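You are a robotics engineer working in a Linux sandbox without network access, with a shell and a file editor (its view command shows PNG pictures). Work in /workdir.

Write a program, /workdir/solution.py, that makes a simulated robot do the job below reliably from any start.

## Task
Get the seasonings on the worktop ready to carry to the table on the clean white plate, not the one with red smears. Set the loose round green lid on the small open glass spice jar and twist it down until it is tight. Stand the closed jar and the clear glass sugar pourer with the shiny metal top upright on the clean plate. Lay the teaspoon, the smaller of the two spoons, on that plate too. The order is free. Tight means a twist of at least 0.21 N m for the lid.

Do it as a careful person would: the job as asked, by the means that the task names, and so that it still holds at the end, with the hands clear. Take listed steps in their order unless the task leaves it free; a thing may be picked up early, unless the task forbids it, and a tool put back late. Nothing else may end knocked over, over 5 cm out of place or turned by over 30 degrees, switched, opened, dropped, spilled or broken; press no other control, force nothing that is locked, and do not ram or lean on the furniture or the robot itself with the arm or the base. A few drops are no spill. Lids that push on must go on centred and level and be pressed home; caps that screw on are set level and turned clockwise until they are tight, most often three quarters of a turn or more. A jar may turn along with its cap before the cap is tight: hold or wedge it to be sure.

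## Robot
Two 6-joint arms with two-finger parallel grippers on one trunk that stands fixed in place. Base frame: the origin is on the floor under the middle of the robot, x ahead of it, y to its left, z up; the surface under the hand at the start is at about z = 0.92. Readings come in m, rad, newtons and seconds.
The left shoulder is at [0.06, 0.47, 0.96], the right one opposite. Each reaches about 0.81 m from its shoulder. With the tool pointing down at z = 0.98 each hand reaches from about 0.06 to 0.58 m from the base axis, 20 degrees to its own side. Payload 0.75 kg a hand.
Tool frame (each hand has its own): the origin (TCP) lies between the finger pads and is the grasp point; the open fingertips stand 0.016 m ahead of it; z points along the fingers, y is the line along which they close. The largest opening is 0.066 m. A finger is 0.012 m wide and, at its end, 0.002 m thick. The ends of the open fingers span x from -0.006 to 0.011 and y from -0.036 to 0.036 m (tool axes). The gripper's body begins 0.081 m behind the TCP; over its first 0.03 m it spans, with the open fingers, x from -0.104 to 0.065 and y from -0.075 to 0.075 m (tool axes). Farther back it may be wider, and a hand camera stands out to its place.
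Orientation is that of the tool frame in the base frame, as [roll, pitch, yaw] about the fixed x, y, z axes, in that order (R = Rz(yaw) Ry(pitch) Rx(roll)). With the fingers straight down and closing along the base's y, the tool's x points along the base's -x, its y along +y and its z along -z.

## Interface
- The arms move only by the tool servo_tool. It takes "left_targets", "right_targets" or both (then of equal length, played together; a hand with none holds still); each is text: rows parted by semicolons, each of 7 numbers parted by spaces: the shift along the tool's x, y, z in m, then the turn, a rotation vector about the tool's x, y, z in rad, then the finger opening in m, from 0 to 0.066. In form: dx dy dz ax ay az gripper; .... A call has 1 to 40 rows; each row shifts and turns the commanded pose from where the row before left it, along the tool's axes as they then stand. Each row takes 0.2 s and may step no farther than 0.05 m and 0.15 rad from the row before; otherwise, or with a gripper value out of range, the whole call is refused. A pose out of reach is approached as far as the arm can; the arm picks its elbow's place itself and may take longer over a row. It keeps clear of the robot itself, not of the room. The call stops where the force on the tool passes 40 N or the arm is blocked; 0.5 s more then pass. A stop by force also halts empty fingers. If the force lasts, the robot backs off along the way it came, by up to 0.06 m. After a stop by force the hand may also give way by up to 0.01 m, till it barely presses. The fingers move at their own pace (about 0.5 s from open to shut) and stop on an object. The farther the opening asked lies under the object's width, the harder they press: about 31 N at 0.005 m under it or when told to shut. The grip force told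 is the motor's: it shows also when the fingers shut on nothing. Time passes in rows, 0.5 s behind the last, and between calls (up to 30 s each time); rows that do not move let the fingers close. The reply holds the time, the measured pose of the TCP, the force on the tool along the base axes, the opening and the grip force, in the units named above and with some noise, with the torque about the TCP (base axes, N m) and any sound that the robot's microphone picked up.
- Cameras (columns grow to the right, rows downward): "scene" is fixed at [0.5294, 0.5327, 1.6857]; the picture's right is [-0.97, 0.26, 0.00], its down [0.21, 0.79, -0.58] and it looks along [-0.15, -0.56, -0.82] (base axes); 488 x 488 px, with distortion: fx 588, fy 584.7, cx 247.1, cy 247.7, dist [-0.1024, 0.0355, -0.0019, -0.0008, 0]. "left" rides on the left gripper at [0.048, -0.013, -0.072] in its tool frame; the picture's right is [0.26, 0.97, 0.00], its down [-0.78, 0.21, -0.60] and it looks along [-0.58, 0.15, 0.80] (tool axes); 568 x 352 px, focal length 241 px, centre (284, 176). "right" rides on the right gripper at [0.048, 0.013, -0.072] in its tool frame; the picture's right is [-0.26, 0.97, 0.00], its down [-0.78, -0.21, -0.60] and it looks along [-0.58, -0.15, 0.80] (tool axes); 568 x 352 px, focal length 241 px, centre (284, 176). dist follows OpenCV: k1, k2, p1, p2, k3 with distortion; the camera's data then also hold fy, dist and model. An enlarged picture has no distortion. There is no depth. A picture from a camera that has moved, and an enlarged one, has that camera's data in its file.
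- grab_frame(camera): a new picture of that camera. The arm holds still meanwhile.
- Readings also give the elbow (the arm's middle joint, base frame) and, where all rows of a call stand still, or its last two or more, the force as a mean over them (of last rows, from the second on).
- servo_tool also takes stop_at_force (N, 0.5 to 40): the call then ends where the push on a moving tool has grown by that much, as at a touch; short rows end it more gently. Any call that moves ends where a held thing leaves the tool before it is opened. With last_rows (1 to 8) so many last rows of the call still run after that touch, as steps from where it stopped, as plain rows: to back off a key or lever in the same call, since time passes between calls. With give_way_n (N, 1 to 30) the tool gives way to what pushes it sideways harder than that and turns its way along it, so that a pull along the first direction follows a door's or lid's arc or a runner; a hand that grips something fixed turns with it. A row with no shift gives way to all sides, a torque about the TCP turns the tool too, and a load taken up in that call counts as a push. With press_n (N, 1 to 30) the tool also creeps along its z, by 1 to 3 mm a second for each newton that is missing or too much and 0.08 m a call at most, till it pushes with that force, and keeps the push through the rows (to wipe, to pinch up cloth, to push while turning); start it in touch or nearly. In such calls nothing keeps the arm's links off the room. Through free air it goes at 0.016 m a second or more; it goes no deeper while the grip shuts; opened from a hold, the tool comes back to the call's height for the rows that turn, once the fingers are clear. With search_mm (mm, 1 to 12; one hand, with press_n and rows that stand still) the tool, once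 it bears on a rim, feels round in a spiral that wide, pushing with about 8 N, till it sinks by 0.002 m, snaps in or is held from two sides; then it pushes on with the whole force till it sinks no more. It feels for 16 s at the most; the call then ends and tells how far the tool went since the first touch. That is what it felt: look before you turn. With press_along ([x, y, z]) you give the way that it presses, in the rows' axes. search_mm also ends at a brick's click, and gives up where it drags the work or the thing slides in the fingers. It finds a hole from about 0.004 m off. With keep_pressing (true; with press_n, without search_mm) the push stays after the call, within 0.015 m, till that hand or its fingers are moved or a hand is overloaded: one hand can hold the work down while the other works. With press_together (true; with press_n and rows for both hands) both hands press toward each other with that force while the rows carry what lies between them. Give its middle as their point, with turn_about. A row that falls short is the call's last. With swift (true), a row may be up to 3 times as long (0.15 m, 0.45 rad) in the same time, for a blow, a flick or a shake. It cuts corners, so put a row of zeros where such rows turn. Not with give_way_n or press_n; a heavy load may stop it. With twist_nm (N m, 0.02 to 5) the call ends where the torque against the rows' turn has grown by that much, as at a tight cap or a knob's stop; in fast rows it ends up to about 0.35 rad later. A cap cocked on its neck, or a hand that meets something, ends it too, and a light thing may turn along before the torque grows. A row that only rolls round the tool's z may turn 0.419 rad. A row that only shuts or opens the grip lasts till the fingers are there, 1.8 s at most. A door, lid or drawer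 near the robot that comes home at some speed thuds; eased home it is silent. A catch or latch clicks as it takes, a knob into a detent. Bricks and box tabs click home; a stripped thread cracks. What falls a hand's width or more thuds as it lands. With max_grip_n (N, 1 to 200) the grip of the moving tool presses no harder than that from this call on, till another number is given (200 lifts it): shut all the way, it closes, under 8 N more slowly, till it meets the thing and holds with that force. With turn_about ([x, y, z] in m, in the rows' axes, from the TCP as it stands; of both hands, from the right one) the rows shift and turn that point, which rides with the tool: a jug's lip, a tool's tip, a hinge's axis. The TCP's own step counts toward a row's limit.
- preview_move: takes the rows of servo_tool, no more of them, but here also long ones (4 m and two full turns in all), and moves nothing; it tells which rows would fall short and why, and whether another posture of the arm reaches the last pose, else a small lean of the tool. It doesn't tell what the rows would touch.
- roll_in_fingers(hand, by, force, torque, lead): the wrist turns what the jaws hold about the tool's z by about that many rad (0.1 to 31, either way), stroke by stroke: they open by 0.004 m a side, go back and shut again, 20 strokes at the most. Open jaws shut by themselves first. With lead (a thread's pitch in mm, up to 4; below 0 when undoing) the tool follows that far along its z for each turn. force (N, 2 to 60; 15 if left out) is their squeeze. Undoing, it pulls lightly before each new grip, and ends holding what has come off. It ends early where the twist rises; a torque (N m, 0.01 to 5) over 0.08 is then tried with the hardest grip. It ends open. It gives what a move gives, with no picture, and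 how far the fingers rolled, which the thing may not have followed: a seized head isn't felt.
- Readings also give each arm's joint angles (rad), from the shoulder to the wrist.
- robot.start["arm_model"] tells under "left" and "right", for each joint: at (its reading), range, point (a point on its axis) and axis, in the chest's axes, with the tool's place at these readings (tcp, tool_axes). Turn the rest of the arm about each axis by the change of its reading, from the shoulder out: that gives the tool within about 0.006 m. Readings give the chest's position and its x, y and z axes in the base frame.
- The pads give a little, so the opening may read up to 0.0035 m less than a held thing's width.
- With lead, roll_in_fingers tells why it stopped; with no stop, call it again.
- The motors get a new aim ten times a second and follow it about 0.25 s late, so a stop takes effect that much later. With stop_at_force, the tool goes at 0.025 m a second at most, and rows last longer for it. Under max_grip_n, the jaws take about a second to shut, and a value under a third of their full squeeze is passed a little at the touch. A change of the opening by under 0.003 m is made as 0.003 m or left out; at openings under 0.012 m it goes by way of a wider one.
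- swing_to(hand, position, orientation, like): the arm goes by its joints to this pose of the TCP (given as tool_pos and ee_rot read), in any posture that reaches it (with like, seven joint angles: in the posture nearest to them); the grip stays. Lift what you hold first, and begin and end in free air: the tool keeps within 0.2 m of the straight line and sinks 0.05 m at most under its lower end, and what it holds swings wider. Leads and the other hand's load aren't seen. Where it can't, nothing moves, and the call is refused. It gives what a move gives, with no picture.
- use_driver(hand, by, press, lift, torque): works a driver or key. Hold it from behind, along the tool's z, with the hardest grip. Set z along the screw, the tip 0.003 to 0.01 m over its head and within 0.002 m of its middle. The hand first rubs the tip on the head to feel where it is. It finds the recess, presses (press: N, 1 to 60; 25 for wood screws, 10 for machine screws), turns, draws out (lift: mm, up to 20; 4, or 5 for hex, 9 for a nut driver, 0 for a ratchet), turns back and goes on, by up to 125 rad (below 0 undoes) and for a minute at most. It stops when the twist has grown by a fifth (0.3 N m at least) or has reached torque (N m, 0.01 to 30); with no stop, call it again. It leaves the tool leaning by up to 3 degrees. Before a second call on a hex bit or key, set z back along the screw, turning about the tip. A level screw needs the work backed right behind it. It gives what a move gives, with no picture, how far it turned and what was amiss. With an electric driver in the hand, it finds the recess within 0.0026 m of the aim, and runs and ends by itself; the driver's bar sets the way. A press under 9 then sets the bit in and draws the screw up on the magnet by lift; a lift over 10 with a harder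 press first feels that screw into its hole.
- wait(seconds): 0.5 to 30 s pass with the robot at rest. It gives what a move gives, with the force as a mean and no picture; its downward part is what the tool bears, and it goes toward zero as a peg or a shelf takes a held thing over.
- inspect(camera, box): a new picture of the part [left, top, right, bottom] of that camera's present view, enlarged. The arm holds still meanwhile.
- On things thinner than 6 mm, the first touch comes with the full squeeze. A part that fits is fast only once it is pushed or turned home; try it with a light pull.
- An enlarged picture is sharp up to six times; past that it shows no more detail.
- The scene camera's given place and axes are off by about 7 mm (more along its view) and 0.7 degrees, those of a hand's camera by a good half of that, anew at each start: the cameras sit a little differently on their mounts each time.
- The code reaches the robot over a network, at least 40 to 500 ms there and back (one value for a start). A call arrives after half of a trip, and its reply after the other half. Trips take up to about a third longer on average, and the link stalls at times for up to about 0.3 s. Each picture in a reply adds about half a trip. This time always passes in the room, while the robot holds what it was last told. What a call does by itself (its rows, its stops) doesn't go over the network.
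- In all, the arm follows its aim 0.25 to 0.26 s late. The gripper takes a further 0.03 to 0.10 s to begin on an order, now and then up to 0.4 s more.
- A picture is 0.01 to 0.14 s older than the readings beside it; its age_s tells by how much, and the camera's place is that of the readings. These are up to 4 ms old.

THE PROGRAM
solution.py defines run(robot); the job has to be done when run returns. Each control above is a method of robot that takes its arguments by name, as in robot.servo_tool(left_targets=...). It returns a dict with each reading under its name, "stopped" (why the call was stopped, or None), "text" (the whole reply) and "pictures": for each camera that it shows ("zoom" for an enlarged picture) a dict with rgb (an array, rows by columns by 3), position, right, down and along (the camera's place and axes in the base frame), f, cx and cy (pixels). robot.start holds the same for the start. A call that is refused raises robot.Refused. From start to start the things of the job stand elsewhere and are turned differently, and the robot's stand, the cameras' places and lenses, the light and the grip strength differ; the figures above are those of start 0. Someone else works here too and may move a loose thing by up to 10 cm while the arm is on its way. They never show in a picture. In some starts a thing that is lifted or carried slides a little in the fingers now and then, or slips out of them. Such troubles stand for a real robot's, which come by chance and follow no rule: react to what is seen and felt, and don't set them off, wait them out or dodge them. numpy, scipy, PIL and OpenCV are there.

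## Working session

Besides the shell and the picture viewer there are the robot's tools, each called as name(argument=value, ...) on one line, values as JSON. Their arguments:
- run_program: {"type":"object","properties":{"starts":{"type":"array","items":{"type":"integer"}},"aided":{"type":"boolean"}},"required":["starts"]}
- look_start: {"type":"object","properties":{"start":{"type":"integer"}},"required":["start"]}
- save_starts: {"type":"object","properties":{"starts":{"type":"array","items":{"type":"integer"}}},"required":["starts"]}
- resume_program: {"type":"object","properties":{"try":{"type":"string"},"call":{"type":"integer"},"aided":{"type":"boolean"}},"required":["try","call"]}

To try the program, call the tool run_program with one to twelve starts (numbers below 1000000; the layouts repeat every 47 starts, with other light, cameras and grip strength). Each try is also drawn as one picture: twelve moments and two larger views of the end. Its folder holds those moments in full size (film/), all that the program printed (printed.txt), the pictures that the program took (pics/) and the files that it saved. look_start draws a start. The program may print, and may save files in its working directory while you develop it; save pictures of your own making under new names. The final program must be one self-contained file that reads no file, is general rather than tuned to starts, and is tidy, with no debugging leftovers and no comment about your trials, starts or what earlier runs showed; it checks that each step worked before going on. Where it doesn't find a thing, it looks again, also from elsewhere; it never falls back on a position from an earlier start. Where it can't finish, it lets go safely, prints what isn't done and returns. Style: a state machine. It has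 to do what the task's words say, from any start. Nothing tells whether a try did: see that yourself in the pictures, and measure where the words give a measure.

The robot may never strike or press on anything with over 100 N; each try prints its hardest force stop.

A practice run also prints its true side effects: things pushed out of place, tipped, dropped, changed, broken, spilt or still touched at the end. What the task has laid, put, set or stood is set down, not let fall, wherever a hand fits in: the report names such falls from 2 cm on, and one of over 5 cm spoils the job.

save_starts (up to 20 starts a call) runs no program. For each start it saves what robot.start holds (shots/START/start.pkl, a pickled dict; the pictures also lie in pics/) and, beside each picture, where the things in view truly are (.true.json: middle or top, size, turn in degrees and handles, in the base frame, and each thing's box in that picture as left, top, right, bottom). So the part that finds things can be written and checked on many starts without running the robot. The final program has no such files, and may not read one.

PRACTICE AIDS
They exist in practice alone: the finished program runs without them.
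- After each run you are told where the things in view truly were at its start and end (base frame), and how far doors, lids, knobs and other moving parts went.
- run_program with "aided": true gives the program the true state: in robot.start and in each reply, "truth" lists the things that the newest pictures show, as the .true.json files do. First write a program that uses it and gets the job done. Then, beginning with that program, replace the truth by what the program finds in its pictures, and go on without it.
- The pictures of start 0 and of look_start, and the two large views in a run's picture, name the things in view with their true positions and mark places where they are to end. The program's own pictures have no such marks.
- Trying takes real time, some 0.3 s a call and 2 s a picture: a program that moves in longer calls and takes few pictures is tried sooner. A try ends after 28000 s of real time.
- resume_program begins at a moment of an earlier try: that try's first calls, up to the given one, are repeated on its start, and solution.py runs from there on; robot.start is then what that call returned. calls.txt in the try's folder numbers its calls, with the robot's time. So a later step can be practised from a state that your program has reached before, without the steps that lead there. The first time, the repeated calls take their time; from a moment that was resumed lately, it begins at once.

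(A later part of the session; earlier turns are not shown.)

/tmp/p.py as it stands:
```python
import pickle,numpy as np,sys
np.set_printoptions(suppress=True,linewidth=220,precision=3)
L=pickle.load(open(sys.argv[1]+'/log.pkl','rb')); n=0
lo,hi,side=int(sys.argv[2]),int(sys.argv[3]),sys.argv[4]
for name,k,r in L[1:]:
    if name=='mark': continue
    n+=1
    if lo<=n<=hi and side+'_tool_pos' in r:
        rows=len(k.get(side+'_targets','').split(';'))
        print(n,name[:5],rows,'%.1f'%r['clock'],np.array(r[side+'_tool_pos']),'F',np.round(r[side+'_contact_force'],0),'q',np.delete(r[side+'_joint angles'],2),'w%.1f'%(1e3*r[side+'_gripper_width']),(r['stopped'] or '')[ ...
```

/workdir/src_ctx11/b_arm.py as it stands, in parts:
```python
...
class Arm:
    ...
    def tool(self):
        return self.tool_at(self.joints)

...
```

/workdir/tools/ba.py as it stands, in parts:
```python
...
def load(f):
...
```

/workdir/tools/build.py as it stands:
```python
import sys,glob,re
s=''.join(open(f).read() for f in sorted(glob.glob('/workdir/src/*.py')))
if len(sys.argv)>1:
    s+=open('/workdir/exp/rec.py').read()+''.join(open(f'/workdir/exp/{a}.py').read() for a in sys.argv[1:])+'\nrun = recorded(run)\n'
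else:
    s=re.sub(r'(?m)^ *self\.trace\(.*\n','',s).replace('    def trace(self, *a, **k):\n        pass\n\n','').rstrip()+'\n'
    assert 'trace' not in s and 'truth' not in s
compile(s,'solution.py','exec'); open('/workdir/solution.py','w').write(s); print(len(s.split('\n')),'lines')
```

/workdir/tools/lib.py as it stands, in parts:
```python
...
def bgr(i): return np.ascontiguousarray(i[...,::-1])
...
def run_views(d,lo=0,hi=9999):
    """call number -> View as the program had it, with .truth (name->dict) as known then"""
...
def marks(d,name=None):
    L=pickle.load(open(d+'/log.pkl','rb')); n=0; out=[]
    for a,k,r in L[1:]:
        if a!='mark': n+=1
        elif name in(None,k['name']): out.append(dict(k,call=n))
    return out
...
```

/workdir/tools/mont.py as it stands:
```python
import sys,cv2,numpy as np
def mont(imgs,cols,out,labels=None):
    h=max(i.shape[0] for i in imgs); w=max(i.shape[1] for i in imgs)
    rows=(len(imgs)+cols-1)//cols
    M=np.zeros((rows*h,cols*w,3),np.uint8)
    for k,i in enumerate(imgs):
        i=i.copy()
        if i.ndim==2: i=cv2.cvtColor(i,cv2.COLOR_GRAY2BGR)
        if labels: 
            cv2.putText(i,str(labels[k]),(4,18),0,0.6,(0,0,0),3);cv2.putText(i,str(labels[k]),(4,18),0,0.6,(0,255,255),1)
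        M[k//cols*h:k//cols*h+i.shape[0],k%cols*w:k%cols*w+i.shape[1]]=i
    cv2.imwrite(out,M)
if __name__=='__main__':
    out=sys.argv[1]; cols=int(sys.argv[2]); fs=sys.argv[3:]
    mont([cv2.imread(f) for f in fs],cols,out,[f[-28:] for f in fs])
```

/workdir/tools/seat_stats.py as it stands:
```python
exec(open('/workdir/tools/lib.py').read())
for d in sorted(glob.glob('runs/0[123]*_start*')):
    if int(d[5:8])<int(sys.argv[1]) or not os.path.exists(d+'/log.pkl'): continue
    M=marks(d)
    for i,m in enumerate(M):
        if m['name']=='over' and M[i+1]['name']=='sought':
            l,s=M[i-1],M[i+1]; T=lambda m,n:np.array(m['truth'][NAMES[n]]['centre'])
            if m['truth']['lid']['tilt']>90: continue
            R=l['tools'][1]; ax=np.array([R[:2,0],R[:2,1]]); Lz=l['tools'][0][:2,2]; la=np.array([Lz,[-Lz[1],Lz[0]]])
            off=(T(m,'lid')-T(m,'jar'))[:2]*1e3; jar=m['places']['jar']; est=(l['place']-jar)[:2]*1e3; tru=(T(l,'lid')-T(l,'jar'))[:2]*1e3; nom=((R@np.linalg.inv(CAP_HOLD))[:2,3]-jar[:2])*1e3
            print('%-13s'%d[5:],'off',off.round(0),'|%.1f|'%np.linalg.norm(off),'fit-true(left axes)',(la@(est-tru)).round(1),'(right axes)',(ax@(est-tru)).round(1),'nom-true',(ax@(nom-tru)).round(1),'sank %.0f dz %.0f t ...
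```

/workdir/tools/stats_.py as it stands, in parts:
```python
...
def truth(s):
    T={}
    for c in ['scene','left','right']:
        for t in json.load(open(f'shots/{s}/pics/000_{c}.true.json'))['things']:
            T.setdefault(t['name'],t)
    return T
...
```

```bash
cd /workdir && sed -i "s#runs/0\[123\]\*_start\*#runs/0*_start*#" tools/seat_stats.py && python3 tools/seat_stats.py 32 2>&1 | cut -c1-200 | tail -60
```

```text
032_start100  off [0. 1.] |1.0| fit-true(left axes) [ 1.8 -1.7] (right axes) [ 0.2 -2.5] nom-true [ 2.2 -1.9] sank 13 dz -21 tilt 1 z98
032_start101  off [0. 1.] |1.0| fit-true(left axes) [0.6 0.7] (right axes) [-1.  0.] nom-true [-1.   0.4] sank 12 dz -16 tilt 2 z98
032_start102  off [-1.  0.] |1.0| fit-true(left axes) [-0.2  1.7] (right axes) [-1.2  1.3] nom-true [-1.4  1.2] sank 1 dz -18 tilt 1 z98
032_start103  off [1. 0.] |1.0| fit-true(left axes) [-0.6  0.2] (right axes) [0.3 0.6] nom-true [-0.7  0.7] sank 9 dz -14 tilt 14 z101
032_start103  off [1. 1.] |1.4| fit-true(left axes) [-0.2  0.1] (right axes) [-0.   0.2] nom-true [-1.   0.3] sank 1 dz -17 tilt 0 z98
032_start104  off [-2.  1.] |2.2| fit-true(left axes) [2.4 2. ] (right axes) [-3.1 -0.5] nom-true [-0.4 -0.3] sank 7 dz -14 tilt 21 z104
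032_start104  off [0. 1.] |1.0| fit-true(left axes) [-0.5  2. ] (right axes) [-1.2  1.7] nom-true [-0.8  2.2] sank 0 dz -19 tilt 1 z98
032_start105  off [ 0. -2.] |2.0| fit-true(left axes) [-1.6  0.1] (right axes) [0.9 1.3] nom-true [0.3 1.5] sank 10 dz -15 tilt 6 z99
033_start108  off [ 1. -1.] |1.4| fit-true(left axes) [-0.6 -0.7] (right axes) [0.9 0. ] nom-true [-0.1 -0.6] sank 12 dz -16 tilt 1 z98
033_start109  off [-1.  2.] |2.2| fit-true(left axes) [0.7 1.7] (right axes) [-1.7  0.5] nom-true [-1.6  0.5] sank 12 dz -17 tilt 1 z98
033_start110  off [1. 0.] |1.0| fit-true(left axes) [-0.8  1.3] (right axes) [-0.5  1.4] nom-true [-0.3  0.6] sank 12 dz -17 tilt 1 z98
033_start112  off [1. 1.] |1.4| fit-true(left axes) [0.1 0.8] (right axes) [-0.7  0.5] nom-true [1.  0.5] sank 1 dz -18 tilt 0 z98
033_start113  off [ 2. -2.] |2.8| fit-true(left axes) [-2.5  0.4] (right axes) [1.3 2.2] nom-true [1.4 2.4] sank 11 dz -16 tilt 21 z99
033_start114  off [-1.  1.] |1.4| fit-true(left axes) [ 0.7 -1. ] (right axes) [ 0.3 -1.2] nom-true [ 0.3 -1.2] sank 12 dz -18 tilt 1 z98
034_start117  off [0. 1.] |1.0| fit-true(left axes) [ 1.2 -0.2] (right axes) [-0.6 -1.1] nom-true [-0.3 -0.9] sank 12 dz -16 tilt 1 z98
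034_start118  off [2. 0.] |2.0| fit-true(left axes) [-1.2 -0.5] (right axes) [1.1 0.6] nom-true [ 0.2 -0.7] sank 12 dz -16 tilt 3 z99
034_start119  off [-2.  1.] |2.2| fit-true(left axes) [ 1.  -0.6] (right axes) [-0.2 -1.2] nom-true [ 0.7 -0.6] sank 12 dz -20 tilt 0 z98
034_start121  off [ 2. -2.] |2.8| fit-true(left axes) [-3.2  0.2] (right axes) [1.9 2.6] nom-true [1.5 1.8] sank 10 dz -12 tilt 10 z100
034_start122  off [0. 1.] |1.0| fit-true(left axes) [0.1 2.4] (right axes) [-1.9  1.4] nom-true [0.2 1.7] sank 1 dz -19 tilt 1 z98
034_start123  off [ 4. -1.] |4.1| fit-true(left axes) [-2.5 -1.2] (right axes) [2.5 1.2] nom-true [1.4 0.4] sank 12 dz -15 tilt 0 z97
035_start119  off [0. 1.] |1.0| fit-true(left axes) [ 0.9 -1.2] (right axes) [ 0.3 -1.4] nom-true [-0.8 -1. ] sank 1 dz -18 tilt 1 z98
035_start123  off [-1. -1.] |1.4| fit-true(left axes) [-1.1  0.7] (right axes) [0.1 1.3] nom-true [0.2 1.4] sank 1 dz -18 tilt 1 z98
035_start124  off [0. 0.] |0.0| fit-true(left axes) [0.6 0.6] (right axes) [-0.8 -0.1] nom-true [-1.  -1.1] sank 12 dz -17 tilt 0 z97
035_start125  off [0. 0.] |0.0| fit-true(left axes) [-0.  -1.1] (right axes) [ 0.8 -0.7] nom-true [ 0.3 -0.3] sank 12 dz -17 tilt 2 z98
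035_start126  off [1. 0.] |1.0| fit-true(left axes) [-0.1 -1.1] (right axes) [ 1.  -0.7] nom-true [ 0.5 -0.6] sank 11 dz -17 tilt 1 z98
035_start25   off [-1. -1.] |1.4| fit-true(left axes) [-0.7  1.7] (right axes) [-0.9  1.7] nom-true [0.5 1.8] sank 1 dz -20 tilt 2 z98
036_start127  off [ 1. -1.] |1.4| fit-true(left axes) [-1.4 -2. ] (right axes) [ 2.4 -0.2] nom-true [ 2.6 -1.1] sank 1 dz -17 tilt 2 z98
036_start128  off [-2.  0.] |2.0| fit-true(left axes) [1.3 2.3] (right axes) [-2.6  0.5] nom-true [-3.2  0.1] sank 11 dz -17 tilt 1 z98
036_start129  off [2. 0.] |2.0| fit-true(left axes) [-0.4 -0.8] (right axes) [ 0.9 -0.2] nom-true [-0.9 -0.3] sank 11 dz -16 tilt 6 z99
036_start130  off [0. 0.] |0.0| fit-true(left axes) [-0.8  1.2] (right axes) [-0.4  1.4] nom-true [0.5 1.4] sank 1 dz -19 tilt 0 z97
036_start131  off [0. 0.] |0.0| fit-true(left axes) [-0.3  0.2] (right axes) [0.1 0.4] nom-true [-0.5 -0.1] sank 1 dz -17 tilt 1 z98
036_start132  off [ 1. -1.] |1.4| fit-true(left axes) [-1.5 -0.6] (right axes) [1.4 0.7] nom-true [1.7 0.8] sank 12 dz -18 tilt 1 z98
039_start46   off [ 0. -1.] |1.0| fit-true(left axes) [-0.9  1.5] (right axes) [-0.6  1.7] nom-true [-0.5  1.3] sank 2 dz -18 tilt 2 z98
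039_start5027 off [2. 1.] |2.2| fit-true(left axes) [-0.4  1.9] (right axes) [-1.2  1.5] nom-true [-1.9  1.2] sank 12 dz -17 tilt 0 z98
048_start50   off [0. 1.] |1.0| fit-true(left axes) [ 1.1 -0.4] (right axes) [-0.4 -1.1] nom-true [-1.1 -1.4] sank 12 dz -17 tilt 1 z98
048_start55   off [0. 1.] |1.0| fit-true(left axes) [ 1.1 -1.7] (right axes) [ 0.6 -1.9] nom-true [ 0.9 -1.7] sank 5 dz -23 tilt 1 z98
048_start76   off [ 0. -1.] |1.0| fit-true(left axes) [-1.  1.] (right axes) [-0.1  1.4] nom-true [0.3 0.9] sank 2 dz -18 tilt 2 z98
048_start77   off [0. 0.] |0.0| fit-true(left axes) [ 0.2 -1.6] (right axes) [ 1.1 -1.2] nom-true [ 1.3 -2.1] sank 2 dz -17 tilt 1 z98
048_start81   off [-1.  0.] |1.0| fit-true(left axes) [1.1 3.4] (right axes) [-3.3  1.3] nom-true [-3.4  0.9] sank 11 dz -17 tilt 1 z98
048_start93   off [0. 1.] |1.0| fit-true(left axes) [ 0.5 -0.8] (right axes) [ 0.3 -0.8] nom-true [ 0.6 -1.7] sank 1 dz -17 tilt 1 z98
050_start140  off [0. 1.] |1.0| fit-true(left axes) [0.7 2.3] (right axes) [-2.2  0.9] nom-true [-1.5  1. ] sank 12 dz -19 tilt 0 z98
050_start187  off [-1.  1.] |1.4| fit-true(left axes) [ 2.  -1.5] (right axes) [-0.1 -2.5] nom-true [ 0.4 -1.7] sank 11 dz -18 tilt 2 z98
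050_start73   off [ 2. -1.] |2.2| fit-true(left axes) [-0.9 -1.5] (right axes) [ 1.7 -0.3] nom-true [ 0.3 -0.8] sank 12 dz -16 tilt 1 z98
050_start78   off [2. 0.] |2.0| fit-true(left axes) [-0.7 -2.2] (right axes) [ 2.1 -0.9] nom-true [ 1.1 -1.1] sank 12 dz -17 tilt 1 z98
050_start93   off [0. 2.] |2.0| fit-true(left axes) [ 1.9 -0.7] (right axes) [-0.6 -1.9] nom-true [-0.3 -1.5] sank 12 dz -17 tilt 1 z98
050_start97   off [1. 0.] |1.0| fit-true(left axes) [0.2 1. ] (right axes) [-0.9  0.5] nom-true [-0.7  0. ] sank 12 dz -16 tilt 0 z98
053_start6079 off [0. 2.] |2.0| fit-true(left axes) [0.6 0.9] (right axes) [-1.1  0.1] nom-true [1.4 0.2] sank 12 dz -17 tilt 2 z98
053_start7004 off [-1. -1.] |1.4| fit-true(left axes) [-0.5  0.2] (right axes) [0.1 0.5] nom-true [-0.1 -0.4] sank 1 dz -18 tilt 1 z98
053_start7006 off [-1.  2.] |2.2| fit-true(left axes) [ 1.2 -0.2] (right axes) [-0.7 -1. ] nom-true [-0.7 -1.6] sank 4 dz -8 tilt 10 z107
053_start7006 off [-1.  1.] |1.4| fit-true(left axes) [2.7 0.4] (right axes) [-2.1 -1.8] nom-true [-1.6 -1.9] sank 2 dz -17 tilt 1 z98
053_start7007 off [-2.  1.] |2.2| fit-true(left axes) [1.4 2.3] (right axes) [-2.7  0.5] nom-true [-2.7 -0.2] sank 12 dz -17 tilt 1 z98
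053_start7008 off [-1.  3.] |3.2| fit-true(left axes) [2.8 0.3] (right axes) [-2.  -1.9] nom-true [-2.8 -1.7] sank 6 dz -12 tilt 8 z108
053_start7008 off [ 2. -1.] |2.2| fit-true(left axes) [-2.9 -0.1] (right axes) [1.9 2.1] nom-true [2.2 1.5] sank 6 dz -11 tilt 25 z102
053_start7008 off [ 1. -2.] |2.2| fit-true(left axes) [-2.   1.4] (right axes) [0.3 2.5] nom-true [0.2 1.8] sank 12 dz -16 tilt 0 z97
053_start7011 off [-1.  0.] |1.0| fit-true(left axes) [1.4 1.1] (right axes) [-1.8 -0.4] nom-true [-3.2 -1.2] sank 1 dz -17 tilt 1 z98
```

```bash
cd /workdir && python3 tools/build.py dev
```

```text
1786 lines
```

run_program(starts=[7003,7010,7037,7040,7027,7032], aided=true)

```text
start 7003: the program ran to its end; ended at 525 s after 273 calls; force stops 0; side effects: none; picture: runs/054_start7003/film.png
truly, at the start (base frame, m): teaspoon middle [0.31, 0.016, 0.927], turned -63.0 degrees; side plate middle [0.361, 0.231, 0.93], turned -5.0 degrees; spice jar middle [0.455, -0.022, 0.97], turned 91.0 degrees; sugar pourer middle [0.57, 0.005, 0.987], turned 37.0 degrees; lid middle [0.43, -0.25, 0.929], turned -90.0 degrees; tumbler middle [0.555, 0.295, 0.966], turned -90.0 degrees; coffee tin lid middle [0.605, -0.145, 0.988], turned -90.0 degrees; mug middle [0.598, 0.175, 0.967], turned 155.0 degrees; dishwasher tablet middle [0.547, -0.242, 0.931], turned -86.0 degrees; ground coffee tin middle [0.605, -0.145, 0.955], turned -90.0 degrees; dishwasher tablet middle [0.546, -0.283, 0.931], turned -96.0 degrees; spoon middle [0.35, 0.55, 0.929], turned -90.0 degrees; tablet dish middle [0.565, -0.28, 0.934], turned -90.0 degrees; dishwasher tablet middle [0.585, -0.26, 0.931], turned -82.0 degrees; espresso cup middle [0.605, 0.39, 0.948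], turned -140.0 degrees; dishwasher tablet middle [0.582, -0.312, 0.931], turned -102.0 degrees
truly, at the end (base frame, m): teaspoon middle [0.321, 0.219, 0.937], turned 102.0 degrees; side plate middle [0.361, 0.231, 0.93], turned -5.0 degrees; spice jar middle [0.372, 0.266, 0.976], turned 112.0 degrees; sugar pourer middle [0.378, 0.202, 0.994], turned 40.0 degrees; lid middle [0.372, 0.266, 1.021], turned -20.0 degrees; spoon middle [0.35, 0.55, 0.929], turned -90.0 degrees
truly, parts that move: kitchen scale tare button slides from 0 (shut) to 2 (open) mm: -0 at the start, -0 to -0 on the way, -0 at the end; kettle lid turns from 0 (shut) to 82 (open) degrees: -0 at the start, -0 to -0 on the way, -0 at the end; kettle switch turns from 0 (shut) to 14 (open) degrees: 0 at the start, 0 to 0 on the way, 0 at the end; top drawer slides from 0 (shut) to 585 (open) mm: 0 at the start, 0 to 0 on the way, 0 at the end; left hot plate heat dial turns from 210 (shut) to 0 (open) degrees: 210 at the start, 210 to 210 on the way, 210 at the end; second drawer slides from 0 (shut) to 585 (open) mm: 0 at the start, 0 to 0 on the way, 0 at the end

start 7010: the program ran to its end; ended at 553 s after 362 calls; force stops 0; side effects: side plate was pushed out of place; water glass was pushed out of place; picture: runs/054_start7010/film.png
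truly, at the start (base frame, m): teaspoon middle [0.489, -0.018, 0.927], turned -172.0 degrees; side plate middle [0.446, 0.161, 0.93], turned -179.0 degrees; spice jar middle [0.456, -0.128, 0.97], turned 23.0 degrees; sugar pourer middle [0.573, -0.119, 0.987], turned 7.0 degrees; lid middle [0.53, -0.25, 0.929], turned -90.0 degrees; dishwasher tablet middle [0.647, -0.242, 0.931], turned -86.0 degrees
truly, at the end (base frame, m): teaspoon middle [0.532, 0.274, 0.937], turned 102.0 degrees; side plate middle [0.576, 0.283, 0.93], turned 99.0 degrees; spice jar middle [0.578, 0.319, 0.976], turned 68.0 degrees; sugar pourer middle [0.594, 0.255, 0.994], turned 51.0 degrees
truly, parts that move: kitchen scale tare button slides from 0 (shut) to 2 (open) mm: -0 at the start, -0 to -0 on the way, -0 at the end; top drawer slides from 0 (shut) to 585 (open) mm: 0 at the start, 0 to 0 on the way, 0 at the end; kettle switch turns from 0 (shut) to 14 (open) degrees: 0 at the start, 0 to 0 on the way, 0 at the end; left hot plate heat dial turns from 210 (shut) to 0 (open) degrees: 210 at the start, 210 to 210 on the way, 210 at the end; kettle lid turns from 0 (shut) to 82 (open) degrees: -0 at the start, -0 to -0 on the way, -0 at the end
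In lay_spoon: there is no way to set the spoon down.

start 7037: the program ran to its end; ended at 545 s after 359 calls; force stops 0; side effects: none; picture: runs/054_start7037/film.png
truly, at the start (base frame, m): teaspoon middle [0.395, -0.142, 0.927], turned -81.0 degrees; side plate middle [0.397, 0.146, 0.93], turned -3.0 degrees; spice jar middle [0.508, -0.074, 0.97], turned 124.0 degrees; sugar pourer middle [0.633, 0.01, 0.987], turned -147.0 degrees; lid middle [0.48, -0.2, 0.929], turned -90.0 degrees; dishwasher tablet middle [0.597, -0.192, 0.931], turned -86.0 degrees; dishwasher tablet middle [0.596, -0.233, 0.931], turned -96.0 degrees; coffee tin lid middle [0.655, -0.095, 0.988], turned -90.0 degrees; tablet dish middle [0.615, -0.23, 0.934], turned -90.0 degrees; dishwasher tablet middle [0.635, -0.21, 0.931], turned -82.0 degrees; ground coffee tin middle [0.655, -0.095, 0.955], turned -90.0 degrees; dishwasher tablet middle [0.632, -0.262, 0.931], turned -102.0 degrees; mug middle [0.648, 0.225, 0.967], turned 155.0 degrees
truly, at the end (base frame, m): teaspoon middle [0.353, 0.137, 0.937], turned -83.0 degrees; side plate middle [0.397, 0.146, 0.93], turned -3.0 degrees; spice jar middle [0.394, 0.188, 0.976], turned 148.0 degrees; sugar pourer middle [0.42, 0.123, 0.994], turned -128.0 degrees; lid middle [0.394, 0.188, 1.021], turned -76.0 degrees
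truly, parts that move: kitchen scale tare button slides from 0 (shut) to 2 (open) mm: -0 at the start, -0 to -0 on the way, -0 at the end; top drawer slides from 0 (shut) to 585 (open) mm: 0 at the start, 0 to 0 on the way, 0 at the end; kettle switch turns from 0 (shut) to 14 (open) degrees: 0 at the start, 0 to 0 on the way, 0 at the end; kettle lid turns from 0 (shut) to 82 (open) degrees: -0 at the start, -0 to -0 on the way, -0 at the end; left hot plate heat dial turns from 210 (shut) to 0 (open) degrees: 210 at the start, 210 to 210 on the way, 210 at the end; store cupboard drawer slides from 0 (shut) to 585 (open) mm: 0 at the start, 0 to 0 on the way, 0 at the end; second drawer slides from 0 (shut) to 585 (open) mm: 0 at the start, 0 to 0 on the way, 0 at the end
In lay_spoon: the spoon isn't in the fingers as it should be.
In stand_jar: the jar has slid in the fingers.

start 7040: the program ran to its end; ended at 517 s after 343 calls; force stops 0; side effects: none; picture: runs/054_start7040/film.png
truly, at the start (base frame, m): teaspoon middle [0.452, -0.027, 0.927], turned -146.0 degrees; side plate middle [0.398, 0.292, 0.93], turned 70.0 degrees; spice jar middle [0.512, -0.117, 0.97], turned -10.0 degrees; sugar pourer middle [0.622, 0.085, 0.987], turned 153.0 degrees; lid middle [0.48, -0.2, 0.929], turned -90.0 degrees; dishwasher tablet middle [0.597, -0.192, 0.931], turned -86.0 degrees; tumbler middle [0.605, 0.345, 0.966], turned -90.0 degrees; dishwasher tablet middle [0.596, -0.233, 0.931], turned -96.0 degrees; coffee tin lid middle [0.655, -0.095, 0.988], turned -90.0 degrees; mug middle [0.648, 0.225, 0.967], turned 155.0 degrees; tablet dish middle [0.615, -0.23, 0.934], turned -90.0 degrees; ground coffee tin middle [0.655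, -0.095, 0.955], turned -90.0 degrees; dishwasher tablet middle [0.635, -0.21, 0.931], turned -82.0 degrees; dishwasher tablet middle [0.632, -0.262, 0.931], turned -102.0 degrees
truly, at the end (base frame, m): teaspoon middle [0.357, 0.286, 0.937], turned 102.0 degrees; side plate middle [0.398, 0.292, 0.93], turned 70.0 degrees; spice jar middle [0.399, 0.329, 0.976], turned 24.0 degrees; sugar pourer middle [0.414, 0.266, 0.994], turned 159.0 degrees; lid middle [0.399, 0.329, 1.021], turned -65.0 degrees
truly, parts that move: kitchen scale tare button slides from 0 (shut) to 2 (open) mm: -0 at the start, -0 to -0 on the way, -0 at the end; top drawer slides from 0 (shut) to 585 (open) mm: 0 at the start, 0 to 0 on the way, 0 at the end; kettle switch turns from 0 (shut) to 14 (open) degrees: 0 at the start, 0 to 0 on the way, 0 at the end; kettle lid turns from 0 (shut) to 82 (open) degrees: -0 at the start, -0 to -0 on the way, -0 at the end; left hot plate heat dial turns from 210 (shut) to 0 (open) degrees: 210 at the start, 210 to 210 on the way, 210 at the end
In stand_jar: the jar has slid in the fingers.

start 7027: the program ran to its end; ended at 478 s after 301 calls; force stops 0; side effects: none; picture: runs/054_start7027/film.png
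truly, at the start (base frame, m): teaspoon middle [0.318, -0.126, 0.927], turned -131.0 degrees; side plate middle [0.354, 0.189, 0.93], turned -99.0 degrees; spice jar middle [0.483, -0.028, 0.97], turned 52.0 degrees; sugar pourer middle [0.627, 0.044, 0.987], turned 101.0 degrees; lid middle [0.43, -0.2, 0.929], turned -90.0 degrees; dishwasher tablet middle [0.547, -0.192, 0.931], turned -86.0 degrees; dishwasher tablet middle [0.546, -0.233, 0.931], turned -96.0 degrees; coffee tin lid middle [0.605, -0.095, 0.988], turned -90.0 degrees; tablet dish middle [0.565, -0.23, 0.934], turned -90.0 degrees; ground coffee tin middle [0.605, -0.095, 0.955], turned -90.0 degrees; dishwasher tablet middle [0.585, -0.21, 0.931], turned -82.0 degrees; mug middle [0.598, 0.225, 0.967], turned 155.0 degrees; dishwasher tablet middle [0.582, -0.262, 0.931], turned -102.0 degrees; tumbler middle [0.555, 0.345, 0.966], turned -90.0 degrees
truly, at the end (base frame, m): teaspoon middle [0.309, 0.183, 0.937], turned 101.0 degrees; side plate middle [0.354, 0.189, 0.93], turned -99.0 degrees; spice jar middle [0.354, 0.227, 0.976], turned 88.0 degrees; sugar pourer middle [0.359, 0.161, 0.994], turned 150.0 degrees; lid middle [0.354, 0.227, 1.021], turned -23.0 degrees
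truly, parts that move: top drawer slides from 0 (shut) to 585 (open) mm: 0 at the start, 0 to 0 on the way, 0 at the end; kitchen scale tare button slides from 0 (shut) to 2 (open) mm: -0 at the start, -0 to -0 on the way, -0 at the end; kettle lid turns from 0 (shut) to 82 (open) degrees: -0 at the start, -0 to -0 on the way, -0 at the end; kettle switch turns from 0 (shut) to 14 (open) degrees: 0 at the start, 0 to 0 on the way, 0 at the end; left hot plate heat dial turns from 210 (shut) to 0 (open) degrees: 210 at the start, 210 to 210 on the way, 210 at the end; right hot plate heat dial turns from 210 (shut) to 0 (open) degrees: 210 at the start, 210 to 210 on the way, 210 at the end; store cupboard drawer slides from 0 (shut) to 585 (open) mm: 0 at the start, 0 to 0 on the way, 0 at the end; second drawer slides from 0 (shut) to 585 (open) mm: 0 at the start, 0 to 0 on the way, 0 at the end

start 7032: the program ran to its end; ended at 405 s after 285 calls; force stops 0; side effects: none; picture: runs/054_start7032/film.png
truly, at the start (base frame, m): teaspoon middle [0.39, -0.016, 0.927], turned 117.0 degrees; side plate middle [0.417, 0.202, 0.93], turned -96.0 degrees; spice jar middle [0.506, -0.065, 0.97], turned -71.0 degrees; sugar pourer middle [0.67, 0.1, 0.987], turned -10.0 degrees; lid middle [0.48, -0.2, 0.929], turned -90.0 degrees; tumbler middle [0.605, 0.345, 0.966], turned -90.0 degrees; mug middle [0.648, 0.225, 0.967], turned 155.0 degrees; dishwasher tablet middle [0.597, -0.192, 0.931], turned -86.0 degrees; dishwasher tablet middle [0.596, -0.233, 0.931], turned -96.0 degrees; coffee tin lid middle [0.655, -0.095, 0.988], turned -90.0 degrees; tablet dish middle [0.615, -0.23, 0.934], turned -90.0 degrees; ground coffee tin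 middle [0.655, -0.095, 0.955], turned -90.0 degrees; dishwasher tablet middle [0.635, -0.21, 0.931], turned -82.0 degrees; dishwasher tablet middle [0.632, -0.262, 0.931], turned -102.0 degrees
truly, at the end (base frame, m): teaspoon middle [0.371, 0.195, 0.938], turned 102.0 degrees; side plate middle [0.417, 0.202, 0.93], turned -96.0 degrees; spice jar middle [0.417, 0.24, 0.976], turned -44.0 degrees; sugar pourer middle [0.425, 0.173, 0.994], turned -18.0 degrees; lid middle [0.417, 0.24, 1.021], turned 9.0 degrees
truly, parts that move: kitchen scale tare button slides from 0 (shut) to 2 (open) mm: -0 at the start, -0 to -0 on the way, -0 at the end; kettle switch turns from 0 (shut) to 14 (open) degrees: 0 at the start, 0 to 0 on the way, 0 at the end; kettle lid turns from 0 (shut) to 82 (open) degrees: -0 at the start, -0 to -0 on the way, -0 at the end; top drawer slides from 0 (shut) to 585 (open) mm: 0 at the start, 0 to 0 on the way, 0 at the end; left hot plate heat dial turns from 210 (shut) to 0 (open) degrees: 210 at the start, 210 to 210 on the way, 210 at the end; second drawer slides from 0 (shut) to 585 (open) mm: 0 at the start, 0 to 0 on the way, 0 at the end
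```

```bash
cd /workdir && cp final_v2.py solution.py; python3 tools/tr.py runs/054_start7010 | cut -c1-200 | head -70
```

```text
0 0s state survey
     rv: pla 0.85 [1. 1.], jar 0.55 [1. 1.], pou 0.72 [1. 1.], lid 0.93 [0. 1.], spo 0.81 [2. 1.]
46 82s surveyed ok=True
46 82s state lay_spoon
46 82s plan spoon cost=5.0 None goal=None None
46 82s plan spoon cost=5.0 None goal=None None
46 82s plan spoon cost=8.769 left goal=[400. 152. 101.] p0.58
57 127s at grasp spoon miss=[ 1.  -0.   1.  -0.1 -0.1 -0.3] err=[ 1.2 -0.2]
58 129s shut spoon width=2.0 miss=[-0.1  1.1  0.4  0.3  0.1 -0.2]
59 135s carried spoon width=2.0 miss=[-2.9 -0.9 -1.2  0.6  0.1  0.3]
     rv: pla 0.00/2.2
62 135s moved plate score=0.0 new=0.452 shift=[33.5 84.   0. ]
63 139s carried spoon width=2.0 miss=[-3.3 -1.8  0.3  0.1  0.3 -0. ]
     rv: pla -0.00/2.2
66 139s moved plate score=-0.004 new=0.46 shift=[47.7 30.2  0. ]
67 143s carried spoon width=2.0 miss=[-3.1  0.2 -0.6  0.5  0.3 -0.1]
     rv: pla 0.02/1.8
70 143s moved plate score=0.02 new=0.387 shift=[47.3  9.5  0. ]
70 143s trouble 
70 143s state recover
78 161s down spoon width=2.0 miss=[ 0.4 -2.1  3.6 -0.7 -0.2  0. ]
80 164s placed spoon goal=[491. -17. 189.] z7 tilt 0
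87 174s state look_again
90 174s again plate score=0.729 shift=[ 1.2 -0.8  0. ] err=[-0.4  0.9] z10 tilt 0
93 174s again jar score=0.647 shift=[-0.4  0.7  0. ] err=[-0.4  0.7] z50 tilt 0
96 174s again pourer score=0.829 shift=[-0.3 -0.4  0. ] err=[ 0.  -0.7] z67 tilt 0
99 174s again lid score=0.908 shift=[-0.3  1.6  0. ] err=[-0.4  1.7] z9 tilt 0
102 174s again spoon score=0.866 shift=[   0.1    6.7 -226. ] err=[1.3 0.5] z7 tilt 0
102 174s state lay_spoon
102 174s plan spoon cost=4.421 left goal=[530. 275. 101.] p0.70
115 198s at grasp spoon miss=[ 0.6  0.  -0.8  0.2 -0.2 -0.1] err=[1.3 0.5]
116 200s shut spoon width=5.5 miss=[ 0.5  0.  -0.9  0.2 -0.2 -0.1]
117 207s carried spoon width=5.5 miss=[-1.9 -0.2  1.2  0.3 -0.   0.3]
123 213s down spoon width=5.5 miss=[ 0.4  1.3  0.5  0.4 -0.7  0.4]
125 217s placed spoon goal=[530. 275. 101.] z17 tilt 14
125 217s state look_again
130 224s again spoon score=0.611 shift=[  2.8  -1.7 -10. ] err=[ 0.3 -1.1] z17 tilt 14
130 224s state ready_jar
130 224s plan jar cost=2.012 right goal=[ 398. -125.   46.] p0.75
141 239s at grasp jar miss=[ 0.6  0.4  0.8  0.2 -0.6 -0. ] err=[-0.4  0.7]
142 241s shut jar width=41.0 miss=[ 0.7  0.1  0.2  0.3 -0.6  0.2]
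146 243s slide jar slide=0.0 best=0.563 none=0.563
146 243s carried jar width=41.0 miss=[ 0.4  1.   0.6  0.1 -0.  -0.1]
153 251s down jar width=41.0 miss=[ 1.5  0.   0.3  0.3 -0.4 -0.2]
155 256s placed jar goal=[ 398. -125.   46.] z50 tilt 0
155 256s state look_again
160 262s again jar score=0.627 shift=[ 0.3 -0.3  0. ] err=[-0.3 -0.1] z50 tilt 0
160 262s state ready_jar
160 262s state steady_jar
170 278s at grasp jar miss=[-0.7 -0.5  0.  -0.  -0.1 -0.2] err=[-0.3 -0.1]
171 280s shut jar width=41.3 miss=[-0.1 -0.6  0.  -0.1  0.  -0.2]
171 280s state take_lid
178 290s at grasp lid miss=[-0.1  0.6 -0.8  0.  -0.   0.2] err=[-0.4  1.7]
179 292s shut lid width=37.8 miss=[-0.9  0.4 -0.9 -0.1  0.3  0.3]
180 296s state seat_lid
183 297s lid lid score=0.934 shift=[-0.4  0.4  0. ] floor=0.111 err=[-0.1  1.2] z120 tilt 0
187 303s over lid miss=[0.1 0.7 0.  0.4 0.  0.2]
188 servo_tool >> the right tool went since the first touch: [-0.0021, -0.0018, -0.0116] | stopped in row 5 (right hand): it sank and bears again, or is held from two sides; the commanded pose is now 
188 311s sought lid miss=[ -2.8  -1.6 -15.7   1.9  -2.    1.1] sank=0.012 z98 tilt 2
188 311s refused call_name=swing_to
190 315s state twist_lid
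193 316s lid lid score=0.694 shift=[-1.7 -1.7  0. ] floor=0.087 err=[0.2 0.7] z98 tilt 2
208 334s stroke lid torques=[8, 10, 7, 10, 11, 7, 2, 6, 12, 8] turned=1.742
210 337s state twist_lid
213 343s lid lid score=0.71 shift=[-2.5 -1.6  0. ] floor=0.086 err=[ 0.4 -0.2] z97 tilt 1
227 360s stroke lid torques=[9, 7, 9, 5, 8, 9, 11, 6, 6, 11] turned=3.483
229 363s state twist_lid
232 368s lid lid score=0.699 shift=[-2.7 -1.6  0. ] floor=0.086 err=[0.3 0.8] z96 tilt 1
249 389s stroke lid torques=[9, 2, 9, 9, 12, 33, 32, 33, 45, 42] turned=4.733
255 403s state look_again
```

View /workdir/runs/054_start7010/film.png

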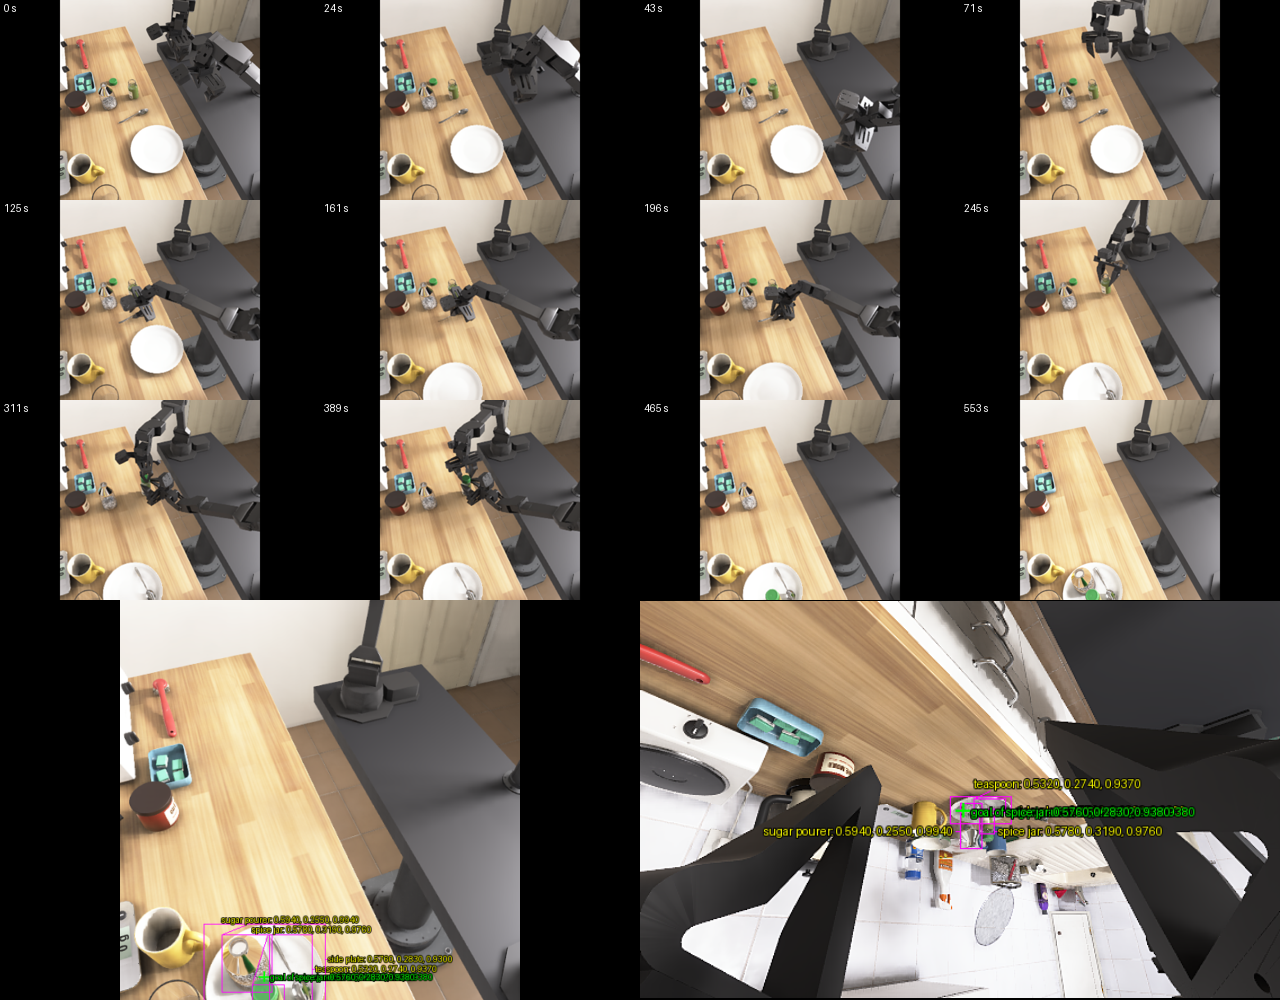

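```bash
cd /workdir && python3 - <<'E'
exec(open('/workdir/tools/lib.py').read())
d='runs/054_start7010'
V=run_views(d,52,72)
for n,v in V.items(): print(n,v.side,{k:(np.round(t['centre'],3).tolist(),t.get('yaw'),t.get('tilt')) for k,t in v.truth.items() if k in('spoon','plate')})
ims=[cv2.resize(bgr(v.rgb),None,fx=s,fy=s,interpolation=cv2.INTER_AREA) for n,v in V.items() if n>=60 for s in [430/v.rgb.shape[1]]]
mont([i[:330] for i in ims],3,'view/a.png',[f'{n} {v.side}' for n,v in V.items() if n>=60])
E
python3 /tmp/p.py runs/054_start7010 55 72 left
```

```text
52 scene {'spoon': ([0.489, -0.018, 0.927], -172.0, 0), 'plate': ([0.446, 0.161, 0.93], -179.0, 0)}
53 right {'spoon': ([0.489, -0.018, 0.927], -172.0, 0), 'plate': ([0.446, 0.161, 0.93], -179.0, 0)}
54 left {'spoon': ([0.489, -0.018, 0.927], -172.0, 0), 'plate': ([0.446, 0.161, 0.93], -179.0, 0)}
60 scene {'spoon': ([0.397, 0.149, 0.958], 101.0, 75), 'plate': ([0.48, 0.244, 0.93], 141.0, 0)}
61 right {'spoon': ([0.397, 0.149, 0.959], 101.0, 75), 'plate': ([0.48, 0.244, 0.93], 141.0, 0)}
62 left {'spoon': ([0.397, 0.149, 0.959], 101.0, 75), 'plate': ([0.48, 0.244, 0.93], 141.0, 0)}
64 scene {'spoon': ([0.43, 0.232, 0.96], 101.0, 75), 'plate': ([0.528, 0.274, 0.93], 112.0, 0)}
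65 right {'spoon': ([0.43, 0.232, 0.96], 101.0, 75), 'plate': ([0.528, 0.274, 0.93], 112.0, 0)}
66 left {'spoon': ([0.431, 0.232, 0.96], 101.0, 75), 'plate': ([0.528, 0.274, 0.93], 112.0, 0)}
68 scene {'spoon': ([0.478, 0.264, 0.959], 101.0, 75), 'plate': ([0.575, 0.283, 0.93], 99.0, 0)}
69 right {'spoon': ([0.478, 0.264, 0.959], 101.0, 75), 'plate': ([0.575, 0.283, 0.93], 99.0, 0)}
70 left {'spoon': ([0.478, 0.264, 0.959], 102.0, 75), 'plate': ([0.575, 0.283, 0.93], 99.0, 0)}
55 servo 11 125.2 [ 0.491 -0.021  0.948] F [-16.  24.  -3.] q [ 0.951  0.803  0.813 -0.387  1.044  1.248] w26.1 
56 servo 2 126.3 [ 0.493 -0.018  0.945] F [ 3. -7.  5.] q [ 0.946  0.803  0.82  -0.387  1.042  1.246] w26.1 
57 servo 2 127.4 [ 0.493 -0.018  0.945] F [-2.  4.  2.] q [ 0.946  0.803  0.822 -0.387  1.042  1.239] w26.1 
58 servo 2 128.7 [ 0.492 -0.017  0.944] F [-9. 13.  0.] q [ 0.946  0.803  0.82  -0.389  1.051  1.239] w2.0 
59 servo 28 135.1 [0.399 0.148 0.972] F [10. -8. -4.] q [ 0.548  0.297  1.564  0.559  1.199 -0.965] w2.0 
63 servo 12 139.3 [0.432 0.231 0.974] F [-3. -2. -9.] q [ 0.337  0.283  1.581  0.562  1.312 -1.15 ] w2.0 
67 servo 8 142.8 [0.48  0.263 0.973] F [-22.   4.  -3.] q [ 0.241  0.408  1.389  0.539  1.421 -1.189] w2.0 
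71 servo 40 152.7 [ 0.49  -0.015  0.977] F [-17.  24.  -4.] q [ 0.941  0.768  0.778 -0.356  1.101  1.183] w2.0 
72 servo 2 153.8 [ 0.491 -0.018  0.977] F [-17.  26.  -5.] q [ 0.948  0.796  0.726 -0.37   1.134  1.206] w2.0 
```

View /workdir/view/a.png

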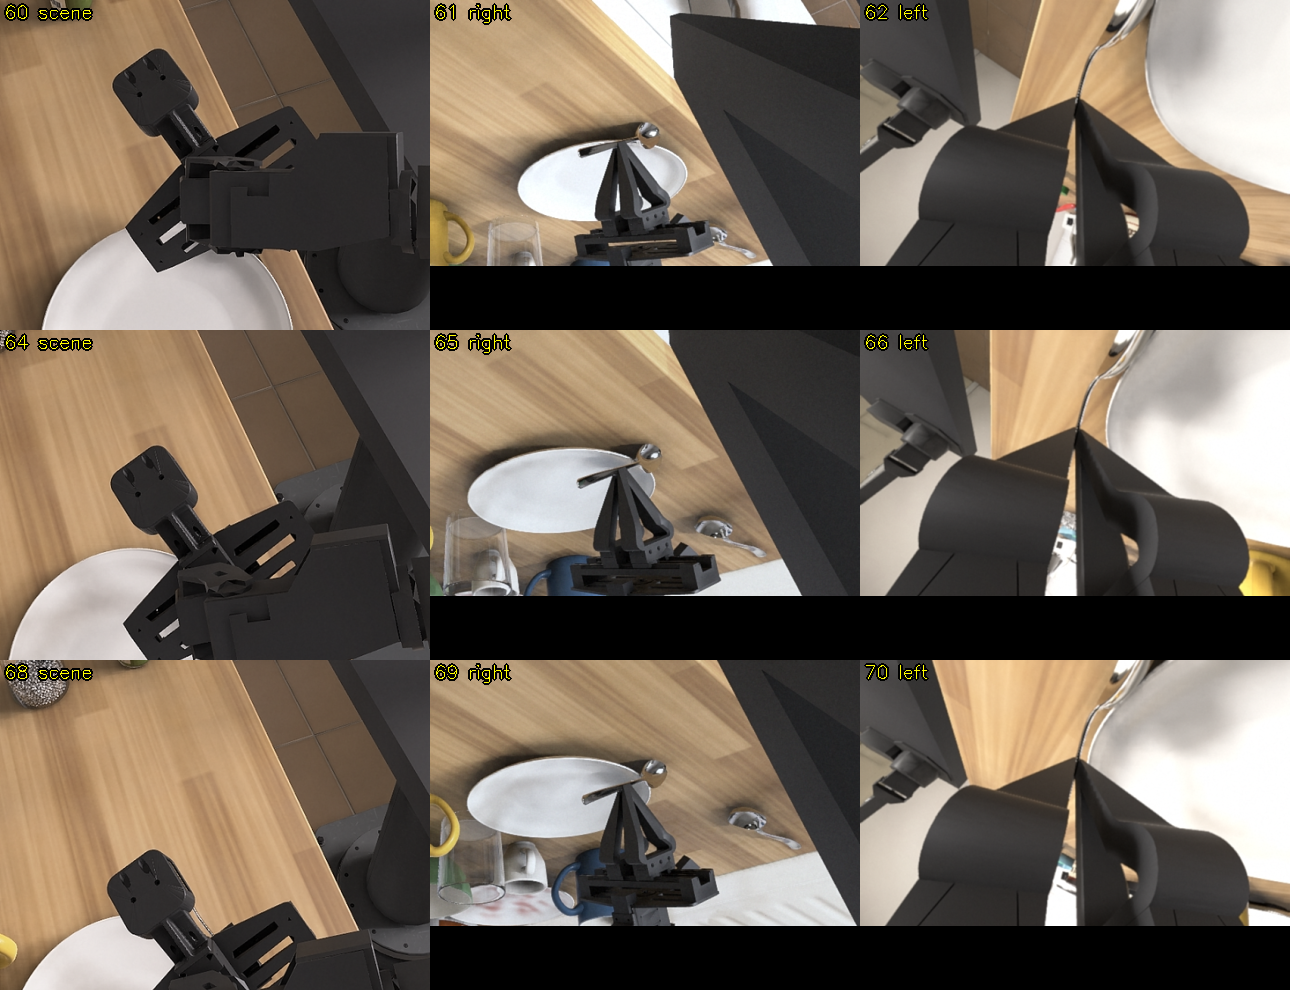

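```bash
cd /workdir && cat > tools/spoon_stats.py <<'E'
exec(open('/workdir/tools/lib.py').read())
from multiprocessing import Pool
def one(d):
    out=[]
    try: M=marks(d)
    except Exception as e: return out
    plan=None; shut=None
    for i,m in enumerate(M):
        if m['name']=='plan' and m.get('arm'): plan=m
        if m['name']=='shut' and m['thing']=='spoon' and plan is not None:
            g=plan['grasp']; tilt=np.arctan2(g[1,2],-g[2,2]); pitch=np.arcsin(g[0,2])
            nxt=[x for x in M[i+1:i+12]]
            car=next((k for k,x in enumerate(nxt) if x['name'] in('carried','trouble')),None)
            if car is None or nxt[car]['name']!='carried': out.append((d[5:],m['call'],round(m['width']*1e3,1),round(pitch,2),round(tilt,2),'FAILED')); continue
            c=nxt[car]; r=nxt[car+1] if car+1<len(nxt) else c
            t=r['truth']['teaspoon']; tool=c['tools'][plan['arm']=='right']; nom=(tool@np.linalg.inv(g))
            p0=np.array(m['truth']['side plate']['centre'][:2]); p1=np.array(r['truth']['side plate']['centre'][:2])
            out.append((d[5:],m['call'],round(m['width']*1e3,1),round(pitch,2),round(tilt,2),'z%.0f nom%.0f'%(t['centre'][2]*1e3-920,nom[2,3]*1e3-920+7),'tilt',t.get('tilt'),np.round(np.array(t['size'])*1e3).tolist(),'plate %.0f'%(np.linalg.norm(p1-p0)*1e3)))
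    return out
D=[d for d in sorted(glob.glob('runs/0*_start*')) if int(d[5:8])>=int(sys.argv[1]) and os.path.exists(d+'/log.pkl')]
with Pool(2) as p: R=[x for r in p.imap(one,D) for x in r]
pickle.dump(R,open('/tmp/spoon.pkl','wb'))
for r in sorted(R,key=lambda r:(abs(r[4]),abs(r[3]))): print(*r)
E
python3 tools/spoon_stats.py 22 2>&1 | cut -c1-130 > /tmp/ss.txt; wc -l /tmp/ss.txt; awk '{print $1,$3,$4,$5,$6,$7,$9,$NF}' /tmp/ss.txt | sed 's/_start/_/' | column -c 230 | head -80; python3 - <<'E'
import pickle
L=pickle.load(open('/workdir/runs/054_start7010/log.pkl','rb'))
n=0
for a,k,r in L[1:]:
    if a!='mark':
        n+=1
        if n==62: print([t for t in r['truth'] if t['name']=='teaspoon'])
E
```

```text
140 /tmp/ss.txt
[{'name': 'teaspoon', 'centre': [0.397, 0.149, 0.959], 'size': [0.14, 0.029, 0.014], 'yaw': 101.0, 'tilt': 75, 'foot_top_z': [0.911, 1.007], 'handles': [[0.4, 0.133, 0.968]]}]bash: column: command not found
```

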